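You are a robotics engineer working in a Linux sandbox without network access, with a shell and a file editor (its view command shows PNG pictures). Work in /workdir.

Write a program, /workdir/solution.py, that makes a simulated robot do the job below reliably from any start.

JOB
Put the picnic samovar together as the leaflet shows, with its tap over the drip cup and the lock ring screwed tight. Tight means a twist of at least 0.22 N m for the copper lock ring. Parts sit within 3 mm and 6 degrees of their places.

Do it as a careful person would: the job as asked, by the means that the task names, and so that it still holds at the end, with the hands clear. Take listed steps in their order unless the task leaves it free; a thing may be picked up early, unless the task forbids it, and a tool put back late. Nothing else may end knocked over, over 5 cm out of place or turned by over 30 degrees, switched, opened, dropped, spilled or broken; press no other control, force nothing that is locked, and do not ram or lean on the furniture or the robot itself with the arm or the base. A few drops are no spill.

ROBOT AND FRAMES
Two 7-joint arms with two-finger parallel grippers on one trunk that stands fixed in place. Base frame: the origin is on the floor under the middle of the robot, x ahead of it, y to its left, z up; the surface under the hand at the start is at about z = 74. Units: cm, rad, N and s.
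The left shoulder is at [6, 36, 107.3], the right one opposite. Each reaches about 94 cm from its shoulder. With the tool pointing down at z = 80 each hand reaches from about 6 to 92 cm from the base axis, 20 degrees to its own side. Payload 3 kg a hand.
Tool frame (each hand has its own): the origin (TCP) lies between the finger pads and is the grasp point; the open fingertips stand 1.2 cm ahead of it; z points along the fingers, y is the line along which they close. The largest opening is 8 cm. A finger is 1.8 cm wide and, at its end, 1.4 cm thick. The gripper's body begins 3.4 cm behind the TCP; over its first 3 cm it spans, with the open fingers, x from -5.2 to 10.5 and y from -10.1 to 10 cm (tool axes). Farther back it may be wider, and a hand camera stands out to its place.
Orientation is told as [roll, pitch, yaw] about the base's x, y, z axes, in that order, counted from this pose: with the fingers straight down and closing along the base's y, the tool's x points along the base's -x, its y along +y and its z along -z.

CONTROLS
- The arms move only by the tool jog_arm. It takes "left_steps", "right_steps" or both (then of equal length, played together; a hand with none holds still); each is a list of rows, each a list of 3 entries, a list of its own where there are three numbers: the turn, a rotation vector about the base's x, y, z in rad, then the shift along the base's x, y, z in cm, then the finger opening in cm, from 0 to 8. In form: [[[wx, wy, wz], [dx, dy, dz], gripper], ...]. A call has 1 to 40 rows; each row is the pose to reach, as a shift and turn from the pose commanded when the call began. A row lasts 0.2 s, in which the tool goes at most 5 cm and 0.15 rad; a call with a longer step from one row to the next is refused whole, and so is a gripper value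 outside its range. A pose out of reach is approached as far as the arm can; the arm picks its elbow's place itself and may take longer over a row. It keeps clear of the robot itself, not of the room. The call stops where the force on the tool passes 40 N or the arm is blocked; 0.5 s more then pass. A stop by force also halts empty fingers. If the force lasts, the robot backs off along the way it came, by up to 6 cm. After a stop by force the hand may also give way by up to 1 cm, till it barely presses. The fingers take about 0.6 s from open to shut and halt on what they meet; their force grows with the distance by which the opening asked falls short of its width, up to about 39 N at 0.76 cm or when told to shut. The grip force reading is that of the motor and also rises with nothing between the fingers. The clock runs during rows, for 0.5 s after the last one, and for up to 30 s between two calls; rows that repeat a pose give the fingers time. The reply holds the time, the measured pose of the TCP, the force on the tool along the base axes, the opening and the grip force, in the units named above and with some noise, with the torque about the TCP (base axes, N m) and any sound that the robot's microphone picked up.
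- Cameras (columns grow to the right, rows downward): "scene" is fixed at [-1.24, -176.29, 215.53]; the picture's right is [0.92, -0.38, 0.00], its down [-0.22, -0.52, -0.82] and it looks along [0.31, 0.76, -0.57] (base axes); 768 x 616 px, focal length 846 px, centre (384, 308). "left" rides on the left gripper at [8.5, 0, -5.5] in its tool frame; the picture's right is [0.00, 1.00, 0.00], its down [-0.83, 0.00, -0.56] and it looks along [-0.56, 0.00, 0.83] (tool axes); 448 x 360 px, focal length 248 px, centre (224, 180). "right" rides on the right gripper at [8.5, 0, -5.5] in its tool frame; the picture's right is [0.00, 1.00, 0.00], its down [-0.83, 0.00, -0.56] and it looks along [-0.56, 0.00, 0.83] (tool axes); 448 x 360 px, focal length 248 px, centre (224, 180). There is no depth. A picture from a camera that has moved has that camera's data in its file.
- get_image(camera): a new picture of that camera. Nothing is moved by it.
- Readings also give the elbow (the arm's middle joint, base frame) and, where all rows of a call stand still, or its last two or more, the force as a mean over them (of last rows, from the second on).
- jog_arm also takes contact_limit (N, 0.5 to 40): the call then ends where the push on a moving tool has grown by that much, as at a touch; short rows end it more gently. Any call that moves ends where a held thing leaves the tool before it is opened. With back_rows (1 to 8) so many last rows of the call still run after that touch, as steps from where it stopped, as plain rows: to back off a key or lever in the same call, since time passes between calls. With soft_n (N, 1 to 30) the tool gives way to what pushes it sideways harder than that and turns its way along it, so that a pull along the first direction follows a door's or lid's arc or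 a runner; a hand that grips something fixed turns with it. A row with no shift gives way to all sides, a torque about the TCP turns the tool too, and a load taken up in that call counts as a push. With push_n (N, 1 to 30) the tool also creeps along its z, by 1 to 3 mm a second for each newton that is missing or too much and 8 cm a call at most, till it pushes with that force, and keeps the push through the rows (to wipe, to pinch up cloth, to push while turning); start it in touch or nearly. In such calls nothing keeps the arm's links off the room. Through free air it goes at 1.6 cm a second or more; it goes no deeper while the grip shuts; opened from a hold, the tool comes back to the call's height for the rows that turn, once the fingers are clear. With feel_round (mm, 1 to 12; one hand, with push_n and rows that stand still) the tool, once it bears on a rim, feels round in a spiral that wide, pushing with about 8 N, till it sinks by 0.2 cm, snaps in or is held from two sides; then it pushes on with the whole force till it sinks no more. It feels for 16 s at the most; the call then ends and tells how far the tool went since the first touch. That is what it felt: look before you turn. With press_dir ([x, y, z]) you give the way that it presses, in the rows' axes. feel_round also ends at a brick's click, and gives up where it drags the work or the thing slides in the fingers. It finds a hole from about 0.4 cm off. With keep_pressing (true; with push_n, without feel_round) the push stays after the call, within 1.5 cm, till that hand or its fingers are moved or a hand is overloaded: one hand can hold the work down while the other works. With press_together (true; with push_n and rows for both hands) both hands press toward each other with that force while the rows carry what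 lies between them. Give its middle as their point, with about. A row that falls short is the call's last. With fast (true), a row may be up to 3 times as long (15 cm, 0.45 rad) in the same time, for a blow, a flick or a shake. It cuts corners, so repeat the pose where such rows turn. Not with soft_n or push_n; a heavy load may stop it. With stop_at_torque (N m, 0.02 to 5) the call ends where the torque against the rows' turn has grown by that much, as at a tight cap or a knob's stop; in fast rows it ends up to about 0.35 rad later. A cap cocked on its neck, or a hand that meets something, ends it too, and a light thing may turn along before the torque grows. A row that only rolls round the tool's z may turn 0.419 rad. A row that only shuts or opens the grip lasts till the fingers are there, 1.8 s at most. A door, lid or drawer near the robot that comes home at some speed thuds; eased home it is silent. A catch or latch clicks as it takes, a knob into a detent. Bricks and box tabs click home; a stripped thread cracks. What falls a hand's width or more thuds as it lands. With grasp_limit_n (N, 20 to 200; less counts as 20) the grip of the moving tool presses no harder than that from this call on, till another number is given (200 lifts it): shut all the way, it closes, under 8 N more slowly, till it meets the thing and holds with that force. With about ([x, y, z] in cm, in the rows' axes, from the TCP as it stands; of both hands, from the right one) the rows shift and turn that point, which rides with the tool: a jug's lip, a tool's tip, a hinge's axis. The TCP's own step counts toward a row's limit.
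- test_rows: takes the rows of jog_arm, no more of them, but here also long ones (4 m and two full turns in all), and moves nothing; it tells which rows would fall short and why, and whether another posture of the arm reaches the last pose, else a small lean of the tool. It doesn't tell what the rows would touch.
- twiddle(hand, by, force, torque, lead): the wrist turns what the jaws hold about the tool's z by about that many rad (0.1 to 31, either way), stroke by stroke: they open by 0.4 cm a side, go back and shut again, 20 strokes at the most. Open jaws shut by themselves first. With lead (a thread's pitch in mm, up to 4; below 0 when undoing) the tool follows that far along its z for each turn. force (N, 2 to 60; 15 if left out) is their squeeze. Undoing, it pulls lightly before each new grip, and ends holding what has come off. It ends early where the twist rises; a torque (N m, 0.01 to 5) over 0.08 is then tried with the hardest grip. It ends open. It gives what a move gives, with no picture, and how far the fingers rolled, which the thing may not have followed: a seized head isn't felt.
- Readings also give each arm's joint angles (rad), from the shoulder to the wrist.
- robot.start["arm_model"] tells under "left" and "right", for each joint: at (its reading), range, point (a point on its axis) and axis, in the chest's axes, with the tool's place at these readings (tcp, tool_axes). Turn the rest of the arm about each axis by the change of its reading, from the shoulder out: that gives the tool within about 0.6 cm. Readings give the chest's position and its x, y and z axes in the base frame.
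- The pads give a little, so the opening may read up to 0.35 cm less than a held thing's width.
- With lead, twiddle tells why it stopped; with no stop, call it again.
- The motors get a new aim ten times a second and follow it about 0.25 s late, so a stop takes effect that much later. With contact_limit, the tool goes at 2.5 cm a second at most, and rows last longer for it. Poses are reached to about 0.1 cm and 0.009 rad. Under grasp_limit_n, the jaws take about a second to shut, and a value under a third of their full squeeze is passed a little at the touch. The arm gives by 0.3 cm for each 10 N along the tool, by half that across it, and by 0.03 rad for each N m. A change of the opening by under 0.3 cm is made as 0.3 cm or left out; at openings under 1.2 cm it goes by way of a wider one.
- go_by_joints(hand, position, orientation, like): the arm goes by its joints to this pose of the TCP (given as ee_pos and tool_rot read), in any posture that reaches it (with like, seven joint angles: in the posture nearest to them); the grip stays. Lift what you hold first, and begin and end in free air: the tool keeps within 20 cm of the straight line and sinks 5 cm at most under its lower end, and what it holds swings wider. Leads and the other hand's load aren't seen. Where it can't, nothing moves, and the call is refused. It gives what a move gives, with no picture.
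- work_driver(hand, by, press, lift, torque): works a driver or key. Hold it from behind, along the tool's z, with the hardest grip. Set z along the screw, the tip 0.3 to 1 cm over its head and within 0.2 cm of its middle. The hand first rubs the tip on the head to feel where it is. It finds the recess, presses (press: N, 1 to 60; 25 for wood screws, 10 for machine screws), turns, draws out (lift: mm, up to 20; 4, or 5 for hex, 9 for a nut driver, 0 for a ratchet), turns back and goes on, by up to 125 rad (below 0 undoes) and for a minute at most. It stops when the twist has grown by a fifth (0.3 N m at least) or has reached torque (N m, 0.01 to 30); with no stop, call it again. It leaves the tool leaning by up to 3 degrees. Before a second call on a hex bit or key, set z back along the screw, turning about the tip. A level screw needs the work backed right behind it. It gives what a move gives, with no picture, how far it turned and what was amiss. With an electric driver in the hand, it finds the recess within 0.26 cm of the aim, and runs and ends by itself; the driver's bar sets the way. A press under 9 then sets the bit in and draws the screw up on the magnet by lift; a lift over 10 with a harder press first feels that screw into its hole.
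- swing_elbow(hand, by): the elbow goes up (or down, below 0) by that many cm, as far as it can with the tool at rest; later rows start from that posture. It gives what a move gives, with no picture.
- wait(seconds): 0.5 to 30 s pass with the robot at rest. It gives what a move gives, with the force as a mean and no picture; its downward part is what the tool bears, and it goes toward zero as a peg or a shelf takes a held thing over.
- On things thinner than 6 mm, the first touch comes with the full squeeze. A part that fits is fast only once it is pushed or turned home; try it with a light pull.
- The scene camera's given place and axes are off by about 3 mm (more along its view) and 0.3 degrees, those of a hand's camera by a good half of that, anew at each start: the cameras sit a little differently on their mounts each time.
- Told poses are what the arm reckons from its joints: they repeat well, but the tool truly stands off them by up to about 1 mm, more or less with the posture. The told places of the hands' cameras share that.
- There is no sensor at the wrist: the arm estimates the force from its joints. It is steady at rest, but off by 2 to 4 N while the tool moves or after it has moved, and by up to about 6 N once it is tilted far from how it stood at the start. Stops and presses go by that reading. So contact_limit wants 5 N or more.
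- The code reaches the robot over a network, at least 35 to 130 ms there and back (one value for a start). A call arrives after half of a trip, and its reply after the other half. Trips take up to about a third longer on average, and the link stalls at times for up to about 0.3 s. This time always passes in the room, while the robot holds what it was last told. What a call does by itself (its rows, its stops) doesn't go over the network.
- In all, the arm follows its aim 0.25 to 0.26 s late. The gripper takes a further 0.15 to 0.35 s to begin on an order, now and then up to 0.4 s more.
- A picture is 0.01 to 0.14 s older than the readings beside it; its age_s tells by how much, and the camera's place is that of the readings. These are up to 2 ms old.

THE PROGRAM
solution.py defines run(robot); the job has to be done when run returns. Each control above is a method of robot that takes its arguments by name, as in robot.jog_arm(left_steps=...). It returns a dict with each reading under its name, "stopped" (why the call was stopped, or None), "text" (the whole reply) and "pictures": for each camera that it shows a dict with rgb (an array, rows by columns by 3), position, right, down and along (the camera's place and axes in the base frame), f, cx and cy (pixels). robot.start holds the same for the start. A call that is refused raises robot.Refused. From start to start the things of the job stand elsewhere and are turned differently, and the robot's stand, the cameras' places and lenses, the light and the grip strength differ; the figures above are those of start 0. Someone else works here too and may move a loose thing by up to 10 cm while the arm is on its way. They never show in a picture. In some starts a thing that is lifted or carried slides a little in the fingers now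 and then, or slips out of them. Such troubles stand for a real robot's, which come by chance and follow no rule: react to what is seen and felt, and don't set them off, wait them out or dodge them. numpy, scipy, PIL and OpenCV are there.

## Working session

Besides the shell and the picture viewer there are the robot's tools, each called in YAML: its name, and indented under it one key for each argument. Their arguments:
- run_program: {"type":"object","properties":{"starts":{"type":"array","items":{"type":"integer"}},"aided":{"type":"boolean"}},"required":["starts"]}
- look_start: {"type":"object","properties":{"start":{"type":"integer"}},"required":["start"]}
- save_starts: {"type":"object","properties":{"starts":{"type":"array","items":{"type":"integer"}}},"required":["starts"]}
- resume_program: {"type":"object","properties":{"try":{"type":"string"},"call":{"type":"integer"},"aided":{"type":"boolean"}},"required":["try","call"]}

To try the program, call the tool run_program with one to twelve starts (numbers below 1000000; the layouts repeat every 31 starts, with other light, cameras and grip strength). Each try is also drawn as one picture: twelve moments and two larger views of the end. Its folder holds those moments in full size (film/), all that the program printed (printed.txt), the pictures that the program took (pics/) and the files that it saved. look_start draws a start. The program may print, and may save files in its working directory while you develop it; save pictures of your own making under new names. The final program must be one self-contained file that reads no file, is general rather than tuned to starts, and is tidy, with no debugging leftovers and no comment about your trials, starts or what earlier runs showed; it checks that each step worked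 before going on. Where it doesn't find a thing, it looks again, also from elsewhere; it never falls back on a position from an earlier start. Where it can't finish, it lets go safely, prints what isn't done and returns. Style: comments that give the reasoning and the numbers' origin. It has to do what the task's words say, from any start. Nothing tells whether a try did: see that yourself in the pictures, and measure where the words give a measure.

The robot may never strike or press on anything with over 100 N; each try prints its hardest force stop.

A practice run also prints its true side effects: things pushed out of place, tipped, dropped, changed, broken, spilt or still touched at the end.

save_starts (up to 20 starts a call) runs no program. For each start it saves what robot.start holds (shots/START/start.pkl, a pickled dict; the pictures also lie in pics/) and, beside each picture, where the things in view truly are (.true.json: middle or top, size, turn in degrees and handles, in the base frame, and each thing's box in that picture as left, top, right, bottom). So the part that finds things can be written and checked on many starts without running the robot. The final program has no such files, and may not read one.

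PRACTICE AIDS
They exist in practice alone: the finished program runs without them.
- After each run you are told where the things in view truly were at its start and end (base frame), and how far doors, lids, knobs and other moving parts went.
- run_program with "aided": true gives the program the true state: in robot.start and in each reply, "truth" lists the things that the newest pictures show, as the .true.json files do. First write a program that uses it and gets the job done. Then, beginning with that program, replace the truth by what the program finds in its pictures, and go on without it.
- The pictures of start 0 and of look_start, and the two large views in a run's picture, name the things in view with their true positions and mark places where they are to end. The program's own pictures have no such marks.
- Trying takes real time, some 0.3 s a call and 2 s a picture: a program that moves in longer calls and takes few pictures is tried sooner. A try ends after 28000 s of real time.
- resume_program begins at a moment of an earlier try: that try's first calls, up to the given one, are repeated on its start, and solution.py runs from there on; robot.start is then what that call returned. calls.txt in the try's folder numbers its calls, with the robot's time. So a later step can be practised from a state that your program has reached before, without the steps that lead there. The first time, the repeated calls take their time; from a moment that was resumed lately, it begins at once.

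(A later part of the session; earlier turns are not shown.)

```bash
cd /workdir && ls && ls dev src && wc -l src/*.py && cat dev/mm.sh && cat dev/build.sh
```

```text
dev
pics
runs
shots
solution.py
src
start0
dev:
a.png
b.png
ba.py
body.py
build.sh
c.png
cal005.pkl
calib_feat.py
core.py
cov.sh
data.py
drop.py
ed.py
exp10.py
exp_lib.py
fit.pkl
fitdims.py
key14.npy
key34.npy
lg.sh
lib0.py
m1.txt
m2.txt
mkdrop.py
mkresume.py
mm.sh
mock.py
mont.py
pads.py
rect.py
sh.py
site0.npy
site11.npy
site12.npy
site13.npy
site2.npy
site3.npy
site4.npy
site5.npy
site6.npy
site7.npy
site8.npy
site9.npy
solution_keep.py
spy.py
src_ctx4
src_ctx7
src_ctx8
sv.py
t.py
t2.py
tail.py
taside.py
tcover.py
tkey.py
tplan.py
tsearch.py
tstay.py

src:
a_head.py
b_geom.py
c_parts.py
d_sight.py
e_arm.py
f_table.py
g_job.py
    12 src/a_head.py
   306 src/b_geom.py
   122 src/c_parts.py
   381 src/d_sight.py
   131 src/e_arm.py
   478 src/f_table.py
   634 src/g_job.py
  2064 total
#!/bin/bash
# mm.sh "drops" : mock on 12 layouts
cd /workdir
timeout 570 python dev/mock.py "${2:-[0,2,3,4,5,6]}" "$1" > dev/m1.txt 2>&1 &
timeout 570 python dev/mock.py "${3:-[7,8,9,10,11,12]}" "$1" > dev/m2.txt 2>&1; wait
cat dev/m1.txt dev/m2.txt | grep -v "set down foot\|trying again" | cut -c1-160
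#!/bin/bash
cd /workdir; cat src/*.py > dev/core.py
if [ "$1" = final ]; then cp dev/core.py solution.py; else cat dev/core.py dev/tail.py > solution.py; fi
python3 -m pyflakes dev/core.py 2>/dev/null; python3 -c "import ast;ast.parse(open('solution.py').read())"
```

```bash
cd /workdir && cat src/a_head.py src/b_geom.py src/c_parts.py
```

```text
"""Assembles the picnic samovar (draft header)."""
import collections
import contextlib
import copy
import functools
import itertools

import cv2
import numpy as np
from scipy.ndimage import gaussian_filter
from scipy.spatial.transform import Rotation

# ---------------------------------------------------------------- frames

UP = np.array([0.0, 0.0, 1.0])
TOOL_DOWN = np.diag([-1.0, 1.0, -1.0])  # tool axes at roll = pitch = yaw = 0


def frame(at=(0, 0, 0), axes=np.eye(3)):
    """A pose as a 4 x 4 matrix."""
    pose = np.eye(4)
    pose[:3, :3], pose[:3, 3] = axes, at
    return pose


def turn(vector):
    return Rotation.from_rotvec(vector).as_matrix()


def turn_vector(axes):
    return Rotation.from_matrix(axes).as_rotvec()


def upright(x, y, z, heading=0.0):
    return frame((x, y, z), turn(UP * heading))


def tool_at(at, yaw=0.0, pitch=0.0, roll=0.0):
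    """A pose of the tool; a pitch below zero points the fingers ahead, away from the camera."""
    return frame(at, Rotation.from_euler("xyz", [roll, pitch, yaw]).as_matrix() @ TOOL_DOWN)


def shifted(pose, by):
    """The pose moved along the base axes."""
    return frame(pose[:3, 3] + by, pose[:3, :3])


def at_height(pose, z):
    return shifted(pose, UP * (z - pose[2, 3]))


def carry(pose, points):
    return np.asarray(points, float) @ pose[:3, :3].T + pose[:3, 3]


def inverse(pose):
    return frame(-pose[:3, 3] @ pose[:3, :3], pose[:3, :3].T)


def heading_of(pose):
    return np.arctan2(pose[1, 0] - pose[0, 1], pose[0, 0] + pose[1, 1])


def tilt_of(pose):
    return np.arccos(np.clip(pose[2, 2], -1, 1))


def lean_of(tool):
    return np.pi - tilt_of(tool)


def wrap(angle):
    return (angle + np.pi) % (2 * np.pi) - np.pi


def thinned(count, most):
    return np.linspace(0, count - 1, min(count, most)).astype(int)


def unit(vectors):
    return vectors / np.maximum(np.linalg.norm(vectors, axis=-1, keepdims=True), 1e-9)


# ---------------------------------------------------------------- solids

class Solid:
    """A flat outline, spun round z (as radius, height) or, with span, pulled along z.

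    It tells the distance to its surface, for clearances and for what hides what, and the
    edges that it shows to a camera.
    """
    CELL = 0.025    # cm a cell of the distance table, a tenth of the thinnest wall
    BORDER = 1.0    # cm of table round the outline
    SPACING = 0.25  # cm between edge points, some four pixels in a close view
    CREASE = 0.5    # rad: a flatter corner shows as an edge only in profile

    def __init__(self, outline, span=None, pose=np.eye(4), colour=None):
        corners = np.array(outline, float)
        ahead = np.roll(corners, -1, 0)
        if (corners[:, 0] * ahead[:, 1] - corners[:, 1] * ahead[:, 0]).sum() < 0:
            corners = corners[::-1]
        self.corners, self.span, self.pose, self.colour = corners, span, pose, colour
        self.sides = np.roll(corners, -1, 0) - corners
        self.normals = unit(self.sides[:, ::-1] * [1, -1])
        self.sharp = (self.normals * np.roll(self.normals, 1, 0)).sum(1) < np.cos(self.CREASE)
        low, high = corners.min(0), corners.max(0)
        if span is None:
            self.box = np.array([[-high[0], -high[0], low[1]], [high[0], high[0], high[1]]])
        else:
            self.box = np.array([[*low, span[0]], [*high, span[1]]])
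        self.origin = low - self.BORDER
        self.table = None

    def _make_table(self):
        size = np.ceil((self.corners.max(0) + self.BORDER - self.origin) / self.CELL).astype(int)
        outlines = [self.corners]
        if self.span is None:  # with its mirror image, so that the axis is no surface
            outlines.append(self.corners * [-1, 1])
        inside = np.zeros(size[::-1], np.uint8)
        for outline in outlines:
            cv2.fillPoly(inside, [np.int32((outline - self.origin) / self.CELL * 16)], 1, shift=4)
        self.table = self.CELL * (cv2.distanceTransform(1 - inside, cv2.DIST_L2, 5)
                                  - cv2.distanceTransform(inside, cv2.DIST_L2, 5)).T

    def _distance(self, local):
        if self.table is None:
            self._make_table()
        x, y, z = local[..., 0], local[..., 1], local[..., 2]
        a, b = (np.hypot(x, y), z) if self.span is None else (x, y)
        a, b = (a - self.origin[0]) / self.CELL + 0.5, (b - self.origin[1]) / self.CELL + 0.5
        i, j = np.clip(a, 0, self.table.shape[0] - 1), np.clip(b, 0, self.table.shape[1] - 1)
        gap = self.table[i.astype(int), j.astype(int)] + 0.7 * self.CELL * np.hypot(a - i, b - j)
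        if self.span is not None:
            gap = np.maximum(gap, np.maximum(self.span[0] - z, z - self.span[1]))
        return gap

    def distance(self, points):
        """Signed distance of points in the part's frame, below zero inside."""
        return self._distance(carry(inverse(self.pose), points))

    def hides(self, points, eye):
        """Which of the points lie behind this solid, seen from the eye."""
        back = inverse(self.pose)
        start, eye = carry(back, points), carry(back, eye)
        way = unit(eye - start) + 1e-9
        limits = (self.box[:, None] - start) / way
        # The first 0.1 cm are skipped, as an edge point lies on its own solid.
        enter = np.maximum(limits.min(0).max(1), 0.1)
        leave = np.minimum(limits.max(0).min(1), np.linalg.norm(eye - start, axis=1))
        hidden = np.zeros(len(start), bool)
        hit = np.flatnonzero(leave > enter)
        if len(hit):
            length = (leave - enter)[hit]
            steps = enter[hit, None] + length[:, None] * np.linspace(0, 1, int(length.max() / 0.15) + 3)
            along = start[hit, None] + steps[..., None] * way[hit, None]
            hidden[hit] = self._distance(along).min(1) < -0.05
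        return hidden

    def _line(self, a, b, profile):
        count = max(1, int(round(np.linalg.norm(b - a) / self.SPACING)))
        points = a + (np.arange(count)[:, None] + 0.5) / count * (b - a)
        return points, np.tile(unit(b - a), (count, 1)), np.full(count, profile)

    def _spun_edges(self, eye):
        reach, bearing = max(np.hypot(*eye[:2]), 1e-6), np.arctan2(eye[1], eye[0])
        for k, (r, z) in enumerate(self.corners):
            if r > 0:
                count = max(12, int(2 * np.pi * r / self.SPACING))
                angle = np.arange(count) * 2 * np.pi / count
                out = reach * np.cos(angle - bearing) - r
                one, two = (n[0] * out + n[1] * (eye[2] - z) > 0 for n in self.normals[[k - 1, k]])
                keep = (one != two) | (one & self.sharp[k])
                c, s = np.cos(angle[keep]), np.sin(angle[keep])
                yield np.c_[r * c, r * s, z + 0 * c], np.c_[-s, c, 0 * c], (one != two)[keep]
            # A cone's flank shows its profile where the line of sight grazes it.
            (nr, nz), (r2, z2) = self.normals[k], self.corners[k] + self.sides[k]
            if nr > 0.05 and abs(graze := (r - nz * (eye[2] - z) / nr) / reach) < 1:
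                for angle in bearing + np.arccos(graze) * np.array([-1, 1]):
                    c, s = np.cos(angle), np.sin(angle)
                    yield self._line(np.array([r * c, r * s, z]), np.array([r2 * c, r2 * s, z2]), True)

    def _pulled_edges(self, eye):
        front = ((eye[:2] - self.corners) * self.normals).sum(1) > 0
        ends = (self.span[0], eye[2] < self.span[0]), (self.span[1], eye[2] > self.span[1])
        for k, corner in enumerate(self.corners):
            for z, seen in ends:
                if seen or front[k]:
                    yield self._line(np.r_[corner, z], np.r_[corner + self.sides[k], z], seen != front[k])
            if front[k] != front[k - 1] or (front[k] and self.sharp[k]):
                yield self._line(np.r_[corner, self.span[0]], np.r_[corner, self.span[1]], front[k] != front[k - 1])

    def edges(self, eye):
        """Points, directions and in-profile flags of the edges that face the eye."""
        eye = carry(inverse(self.pose), eye)
        pieces = list(self._spun_edges(eye) if self.span is None else self._pulled_edges(eye))
        if not pieces:
            return np.zeros((0, 3)), np.zeros((0, 3)), np.zeros(0, bool)
        points, ways, profile = (np.concatenate(column) for column in zip(*pieces))
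        return carry(self.pose, points), ways @ self.pose[:3, :3].T, profile

    @functools.cache
    def skin(self, spacing):
        """Points spread over the surface, with their outward normals."""
        points, normals = [], []
        for corner, side, normal in zip(self.corners, self.sides, self.normals):
            count = int(np.linalg.norm(side) / spacing) + 1
            for a, b in corner + np.arange(count)[:, None] / count * side:
                if self.span is None:
                    angle = np.linspace(0, 2 * np.pi, int(2 * np.pi * a / spacing) + 1, endpoint=False)
                    c, s = np.cos(angle), np.sin(angle)
                    points.append(np.c_[a * c, a * s, b + 0 * c])
                    normals.append(np.c_[normal[0] * c, normal[0] * s, normal[1] + 0 * c])
                else:
                    z = np.linspace(*self.span, int((self.span[1] - self.span[0]) / spacing) + 2)
                    points.append(np.c_[a + 0 * z, b + 0 * z, z])
                    normals.append(np.tile([*normal, 0], (len(z), 1)))
        if self.span is not None:
            grid = np.array(list(itertools.product(
                *(np.arange(low + spacing / 2, high, spacing) for low, high in self.box.T[:2])))).reshape(-1, 2)
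            for z, side in zip(self.span, (-1, 1)):
                face = np.c_[grid, np.full(len(grid), z)]
                points.append(face[self._distance(face) <= 1e-6])
                normals.append(np.tile(UP * side, (len(points[-1]), 1)))
        return carry(self.pose, np.concatenate(points)), np.concatenate(normals) @ self.pose[:3, :3].T


def spun(outline, colour, x=0.0):
    return Solid(outline, pose=frame((x, 0, 0)), colour=colour)


def block(x, y, z, colour=None):
    return Solid([(x[0], y[0]), (x[1], y[0]), (x[1], y[1]), (x[0], y[1])], z, colour=colour)


def slab(outline, x, colour=None):
    """An outline in (y, z), pulled along x."""
    return Solid(outline, x, frame(axes=np.roll(np.eye(3), 1, 0)), colour)


def tube(path, radius, colour):
    """Round rods from point to point."""
    rods = []
    for a, b in zip(np.array(path[:-1], float), np.array(path[1:], float)):
        length = np.linalg.norm(b - a)
        axes = Rotation.align_vectors([b - a], [UP])[0].as_matrix()
        rods.append(Solid([(0, 0), (radius, 0), (radius, length), (0, length)], pose=frame(a, axes), colour=colour))
    return rods


def mirrored(half):
    """An outline from its half with y >= 0."""
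    return half + [(x, -y) for x, y in half[::-1] if y > 0]


class Shape:
    """A rigid thing made of solids."""
    SIDE_STEP = (0.35, 0.2)  # rad; the outline hardly changes within half of that

    def __init__(self, *solids):
        self.solids = solids
        ends = np.concatenate([carry(s.pose, list(itertools.product(*s.box.T))) for s in solids])
        self.middle = (ends.min(0) + ends.max(0)) / 2
        self.radius, self.top = np.linalg.norm(ends - self.middle, axis=1).max(), ends[:, 2].max()
        self.round = all(s.span is None and np.allclose(s.pose, np.eye(4)) for s in solids)

    @staticmethod
    def joined(things):
        """One shape of several (shape, pose)."""
        solids = [(copy.copy(solid), pose) for shape, pose in things for solid in shape.solids]
        for solid, pose in solids:
            solid.pose = pose @ solid.pose
        return Shape(*(solid for solid, _ in solids))

    def distance(self, points):
        return np.min([solid.distance(points) for solid in self.solids], 0)

    def hides(self, points, eye):
        way = unit(points - eye)
        grazing = np.linalg.norm(np.cross(way, self.middle - eye), axis=1) < self.radius
        hidden = np.zeros(len(points), bool)
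        for solid in self.solids * bool(grazing.any()):
            rest = grazing & ~hidden
            hidden[rest] = solid.hides(points[rest], eye)
        return hidden

    def edges(self, eye):
        points, ways, profile = (np.concatenate(c) for c in zip(*(s.edges(eye) for s in self.solids)))
        seen = ~self.hides(points, eye)
        return points[seen], ways[seen], profile[seen]

    def side_of(self, eyes):
        """From which side each eye sees the shape, in steps of SIDE_STEP round it and up."""
        x, y, z = (eyes - self.middle).T
        return np.rint(np.c_[np.arctan2(y, x), np.arctan2(z, np.hypot(x, y))] / self.SIDE_STEP).astype(int)

    @functools.cache
    def outline_from(self, side):
        """A few of the edge points seen from that side, at the 35 cm of a view over the table."""
        bearing, rise = np.multiply(side, self.SIDE_STEP)
        way = np.array([np.cos(bearing) * np.cos(rise), np.sin(bearing) * np.cos(rise), np.sin(rise)])
        points, ways, _ = self.edges(self.middle + 35 * way)
        every = int(self.radius / 2.5) + 1
        return points[::every], ways[::every]

    @functools.cache
    def sketch_from(self, side):
        """The same as one array, with an equal count of points from every side."""
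        outline = np.array(self.outline_from(side))
        return outline[:, np.linspace(0, outline.shape[1] - 1, 64).astype(int)]

    @functools.cache
    def skin(self, spacing=0.5):
        """Points spread over the surface, their normals and their materials."""
        skins = [solid.skin(spacing) for solid in self.solids]
        colours = [s.colour for s, (points, _) in zip(self.solids, skins) for _ in points]
        return (*(np.concatenate(column) for column in zip(*skins)), np.array(colours))


# ---------------------------------------------------------------- the parts
# Sizes were measured in close pictures. Each part's origin is on its axis, at its underside;
# x points away from the tap, and y to the side of the pot's spout.

BRASS, COPPER, IRON, CHINA, WOOD, ENAMEL = range(6)

SHAPES = {
    "foot": Shape(
        Solid(mirrored([(6.06, 3.88), (5.76, 4.85), (5.24, 5.7), (4.42, 6.19), (3.44, 6.48), (-4.0, 6.46),
                        (-12.49, 4.48), (-13.41, 4.03), (-14.19, 3.13), (-14.47, 2.03)]), (0, 0.35), colour=BRASS),
        spun([(2.27, 0.35), (2.49, 0.35), (2.49, 0.75), (2.27, 0.75)], BRASS, x=-11.0),
        block((-4.05, -2.45), (-3.95, 3.95), (0.35, 2.3), BRASS),
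        block((2.45, 4.05), (-3.95, 3.95), (0.35, 2.3), BRASS),
        block((-4.1, 4.1), (-4.0, 4.0), (2.3, 2.73), BRASS),
        spun([(0, 2.73), (3.39, 2.73), (3.39, 2.97), (2.34, 3.62), (3.1, 4.6), (3.2, 6.0), (2.74, 6.0), (2.76, 4.6),
              (0, 4.6)], BRASS)),
    "cup": Shape(
        spun([(0, 0), (1.95, 0), (2.03, 0.74), (2.77, 1.26), (2.85, 2.6), (2.58, 2.6), (2.51, 1.31), (1.79, 0.59),
              (0, 0.59)], BRASS)),
    "drawer": Shape(
        Solid(mirrored([(0, 2.12), (1.73, 2.12), (1.73, 1.9), (0.25, 1.9)]), (0, 6.55),
              frame(axes=np.roll(np.eye(3), 2, 0)), IRON),
        *(block((-1.9, 1.9), y, (0.25, 1.73), IRON) for y in ((0, 0.22), (6.33, 6.55))),
        block((-2.67, 2.67), (-0.26, 0), (0, 1.95), BRASS), block((-0.58, 0.58), (-2.78, -0.26), (0.14, 1.9), WOOD)),
    "grate": Shape(
        spun([(0, 0), (2.6, 0), (2.6, 0.5), (0.56, 0.5), (0.56, 2.65), (0.42, 2.8), (0, 2.8)], IRON)),
    "tank": Shape(
        spun([(0, 0), (2.58, 0), (2.62, 0.7), (4.73, 2.56), (5.31, 3.56), (5.43, 7.05), (5.61, 9.63), (5.05, 11.2),
              (4.61, 11.2), (4.61, 4.0), (1.9, 3.0), (1.9, 15.8), (1.55, 15.8), (1.55, 3.0), (0, 3.0)], BRASS),
        spun([(0, 2.2), (0.98, 2.2), (0.98, 4.6), (0.65, 4.6), (0.58, 2.6), (0, 2.6)], BRASS, x=-8.51),
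        *tube([(-5.0, 0, 3.39), (-7.6, 0, 3.39)], 0.5, BRASS),
        *tube([(-9.4, 0, 3.39), (-10.5, 0, 3.39), (-11.0, 0, 2.9), (-11.0, 0, 1.55)], 0.36, BRASS),
        *(rod for y in (-1, 1) for rod in tube([(-2.37, 7.8 * y, 9.62), (2.37, 7.8 * y, 9.62)], 0.63, WOOD)),
        *(rod for y in (-1, 1) for x in (-2.0, 2.0)
          for rod in tube([(x, 5.2 * y, 7.9), (x, 6.9 * y, 8.1), (x, 7.7 * y, 9.3)], 0.25, BRASS))),
    "key": Shape(
        spun([(0, 0), (0.5, 0), (0.5, 2.0), (0.74, 2.07), (0.41, 2.61), (0, 2.61)], BRASS),
        slab([(0.5, 2.55), (1.28, 3.61), (1.1, 4.57), (0, 5.18), (-1.1, 4.57), (-1.28, 3.61), (-0.5, 2.55)],
             (-0.24, 0.24), BRASS)),
    "lid": Shape(
        spun([(1.95, 0), (4.5, 0), (4.5, 0.5), (5.2, 0.5), (5.2, 0.77), (2.5, 1.48), (2.5, 2.6), (1.95, 2.6)], BRASS)),
    "ring": Shape(
        spun([(1.94, 0), (2.77, 0), (2.77, 1.2), (1.94, 1.2)], COPPER)),
    "crown": Shape(
        spun([(2.0, 0), (2.33, 0), (2.29, 1.74), (2.88, 2.21), (2.9, 3.1), (2.43, 3.1), (2.2, 2.2), (1.73, 2.2),
              (1.75, 1.37), (2.0, 1.37)], BRASS)),
    "pot": Shape(
        spun([(0, 0), (2.08, 0), (2.13, 1.02), (3.37, 1.93), (3.69, 3.01), (3.47, 3.99), (2.22, 5.1), (2.2, 5.87),
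              (1.82, 5.87), (1.82, 2.0), (0, 2.0)], CHINA),
        *tube([(0, 3.5, 2.63), (0, 4.95, 3.1), (0, 5.5, 4.7), (0, 6.25, 5.55)], 0.41, CHINA),
        *tube([(0, -3.1, 4.43), (0, -4.8, 4.82), (0, -5.68, 4.17), (0, -5.35, 2.75), (0, -3.5, 2.1)], 0.34, CHINA)),
    "cover": Shape(
        spun([(0, 0), (1.66, 0), (1.7, 0.6), (2.2, 0.6), (2.25, 0.89), (0.55, 1.5), (0, 1.5)], CHINA),
        spun([(0, 1.5), (0.5, 1.5), (0.67, 1.75), (0.68, 2.68), (0.4, 3.0), (0, 3.0)], BRASS)),
}
FOOT_BODY = Shape(*SHAPES["foot"].solids[2:])  # without the plate, on which a fallen part may lie
STAND = Shape(spun([(0.6, 0), (1.2, 0), (1.2, 1.2), (0.6, 1.2)], WOOD))  # holds the key upright on its tray
KEY_IN_STAND = Shape(*SHAPES["key"].solids, *STAND.solids)
TRAY_HALF = np.array([15.5, 13.5])
TRAY = Shape(
    block((-15.2, 15.2), (-13.2, 13.2), (0, 0.6), ENAMEL),
    *(block(sorted((14.9 * x, 15.5 * x)), (-13.5, 13.5), (0, 1.4), ENAMEL) for x in (-1, 1)),
    *(block((-15.5, 15.5), sorted((12.9 * y, 13.5 * y)), (0, 1.4), ENAMEL) for y in (-1, 1)))

# on, seat: the part that it goes on, and where in that part's frame. entry: from where, counted from
# the seat, it slides in. hold: the grasp point. opening, width: of the fingers, round it and on it.
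# closing: the tool's yaws against the part that suit its faces. alike: the turns that change nothing.
# cants: tips of the closing line. The key's bow has seven sides and rolls between level pads; tipped
# by the slope of a side, one pad lies on that side and the other on the corner opposite.
Part = collections.namedtuple("Part", "on seat entry hold opening width closing alike cants", defaults=[(0,)])
ANY, HALF, ONE = np.arange(24) * np.pi / 12, np.array([0, np.pi]), np.zeros(1)
# The foot's weight lies toward the cup's end, and would tip it round pads that close across it.
LENGTHWISE = ANY[np.abs(np.sin(ANY)) > 0.8]
PARTS = {  # in the leaflet's order
    "foot": Part(None, None, UP * 0.3, (0, 0, 5.8), 8.0, 6.36, LENGTHWISE, ONE),
    "cup": Part("foot", (-10.98, 0, 0.4), UP * 0.35, (0, 0, 2.3), 7.6, 5.6, ANY, ANY),
    "drawer": Part("foot", (0, -4.05, 0.4), np.array([0, -7.2, 0]), (0, -1.75, 1.4), 3.5, 1.2, ONE + np.pi / 2, ONE),
    "grate": Part("foot", (0, 0, 4.6), UP * 1.4, (0, 0, 2.85), 2.3, 1.12, ANY, ANY),
    "tank": Part("foot", (0, 0, 5.2), UP * 0.8, (0, 0, 14.3), 6.5, 3.8, ANY, ONE),
    "key": Part("tank", (-8.51, 0, 2.6), UP * 2.0, (0, 0, 3.75), 4.5, 2.46, HALF, HALF, (-0.18, 0.18)),
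    "lid": Part("tank", (0, 0, 10.7), UP * 5.1, (0, 0, 2.85), 7.5, 4.93, ANY, ANY),
    "ring": Part("tank", (0, 0, 13.9), UP * 1.9, (0, 0, 1.35), 7.5, 5.57, ANY, ANY),
    "crown": Part("tank", (0, 0, 14.5), UP * 1.3, (0, 0, 2.6), 7.6, 5.74, ANY, ANY),
    "pot": Part("crown", (0, 0, 2.2), UP * 0.9, (0, 0, 6.4), 6.4, 4.45, ANY, ONE),
    "cover": Part("pot", (0, 0, 5.2), UP * 0.6, (0, 0, 2.9), 3.5, 1.29, ANY, ANY),
}
# Where a part that has fallen over can be pinched. face: the yaw of the closing line against the part, which
# also turns the point; None where any yaw will do.
Waist = collections.namedtuple("Waist", "point width face cant", defaults=[None, 0])
WAISTS = {
    "cup": [Waist((0, 0, 2.0), 5.62)],
    "drawer": [Waist((-1.6, 0, 1.0), 1.18, np.pi / 2), *(Waist((x, 0, 0.9), 4.24, np.pi / 2) for x in (1.5, 5.3))],
    "grate": [Waist((0, 0, 2.0), 1.12), Waist((0, 0, 0.25), 5.2)],
    "tank": [Waist((0, 0, 14.5), 3.8)],
    "key": [*(Waist((0, 0, 3.9), 2.46, 0, cant) for cant in PARTS["key"].cants), Waist((0, 0, 3.9), 0.48, np.pi / 2)],
    "lid": [Waist((0, 0, 2.1), 4.95), *(Waist((0, y, 0.6), 3.25) for y in (3.57, -3.57))],
    "ring": [Waist((0, 0, 0.6), 5.55)],
    "crown": [Waist((0, 0, 2.6), 5.76)],
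    "pot": [Waist((0, 0, 5.9), 4.43), Waist((0, 0, 3.1), 7.36)],
    "cover": [Waist((0, 0, 2.4), 1.32), Waist((0, 0, 0.75), 4.45)],
}
LOOKALIKES = ("cup", "ring", "crown")  # all round, 5.6 to 5.8 cm wide and of a warm colour
RING_TRAVEL = 0.6  # from where its thread begins till it bears on the lid
RING_PITCH = 0.2   # a turn, right-handed
HANDLE, HANDLE_LENGTH = (0, 7.8, 9.62), 5.66  # the middle of the tank's left handle; its length between the pads

# The hand in the tool's frame, from the task's figures and from the other hand's pictures.
FINGER = Shape(slab([(0, 1.2), (1.4, 1.2), (1.4, -0.35), (2.6, -2.1), (2.6, -3.4), (1.3, -3.4), (1.6, -2.1),
                     (0.75, -0.6), (0, -0.6)], (-0.9, 0.9)))
PAD_EDGES = np.array([[(0.75, 0.3, 1.04), (0.75, 0.78, 1.04)], [(0.75, 1.025, 0.94), (0.75, 1.025, -0.52)],
                      [(0.65, 0.775, -0.62), (-0.65, 0.775, -0.62)], [(-0.75, 0.25, -0.62), (-0.75, 0.68, -0.62)]])
PALM = Shape(
    block((-2.1, 2.1), (-10.3, 10.3), (-11.0, -3.4)), block((-5.2, -2.1), (-1.4, 1.4), (-8.0, -4.5)),
    block((7.9, 10.6), (-1.3, 1.3), (-8.1, -5.1)), block((2.1, 7.9), (-1.0, 1.0), (-10.0, -7.0)),
    spun([(0, -27.0), (6.0, -27.0), (4.4, -10.5), (0, -10.5)], None))


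def fingers(tool, opening):
    """Both fingers, as (shape, pose)."""
    return [(FINGER, tool @ upright(0, 0, 0, half) @ frame((0, opening / 2, 0))) for half in (0, np.pi)]
```

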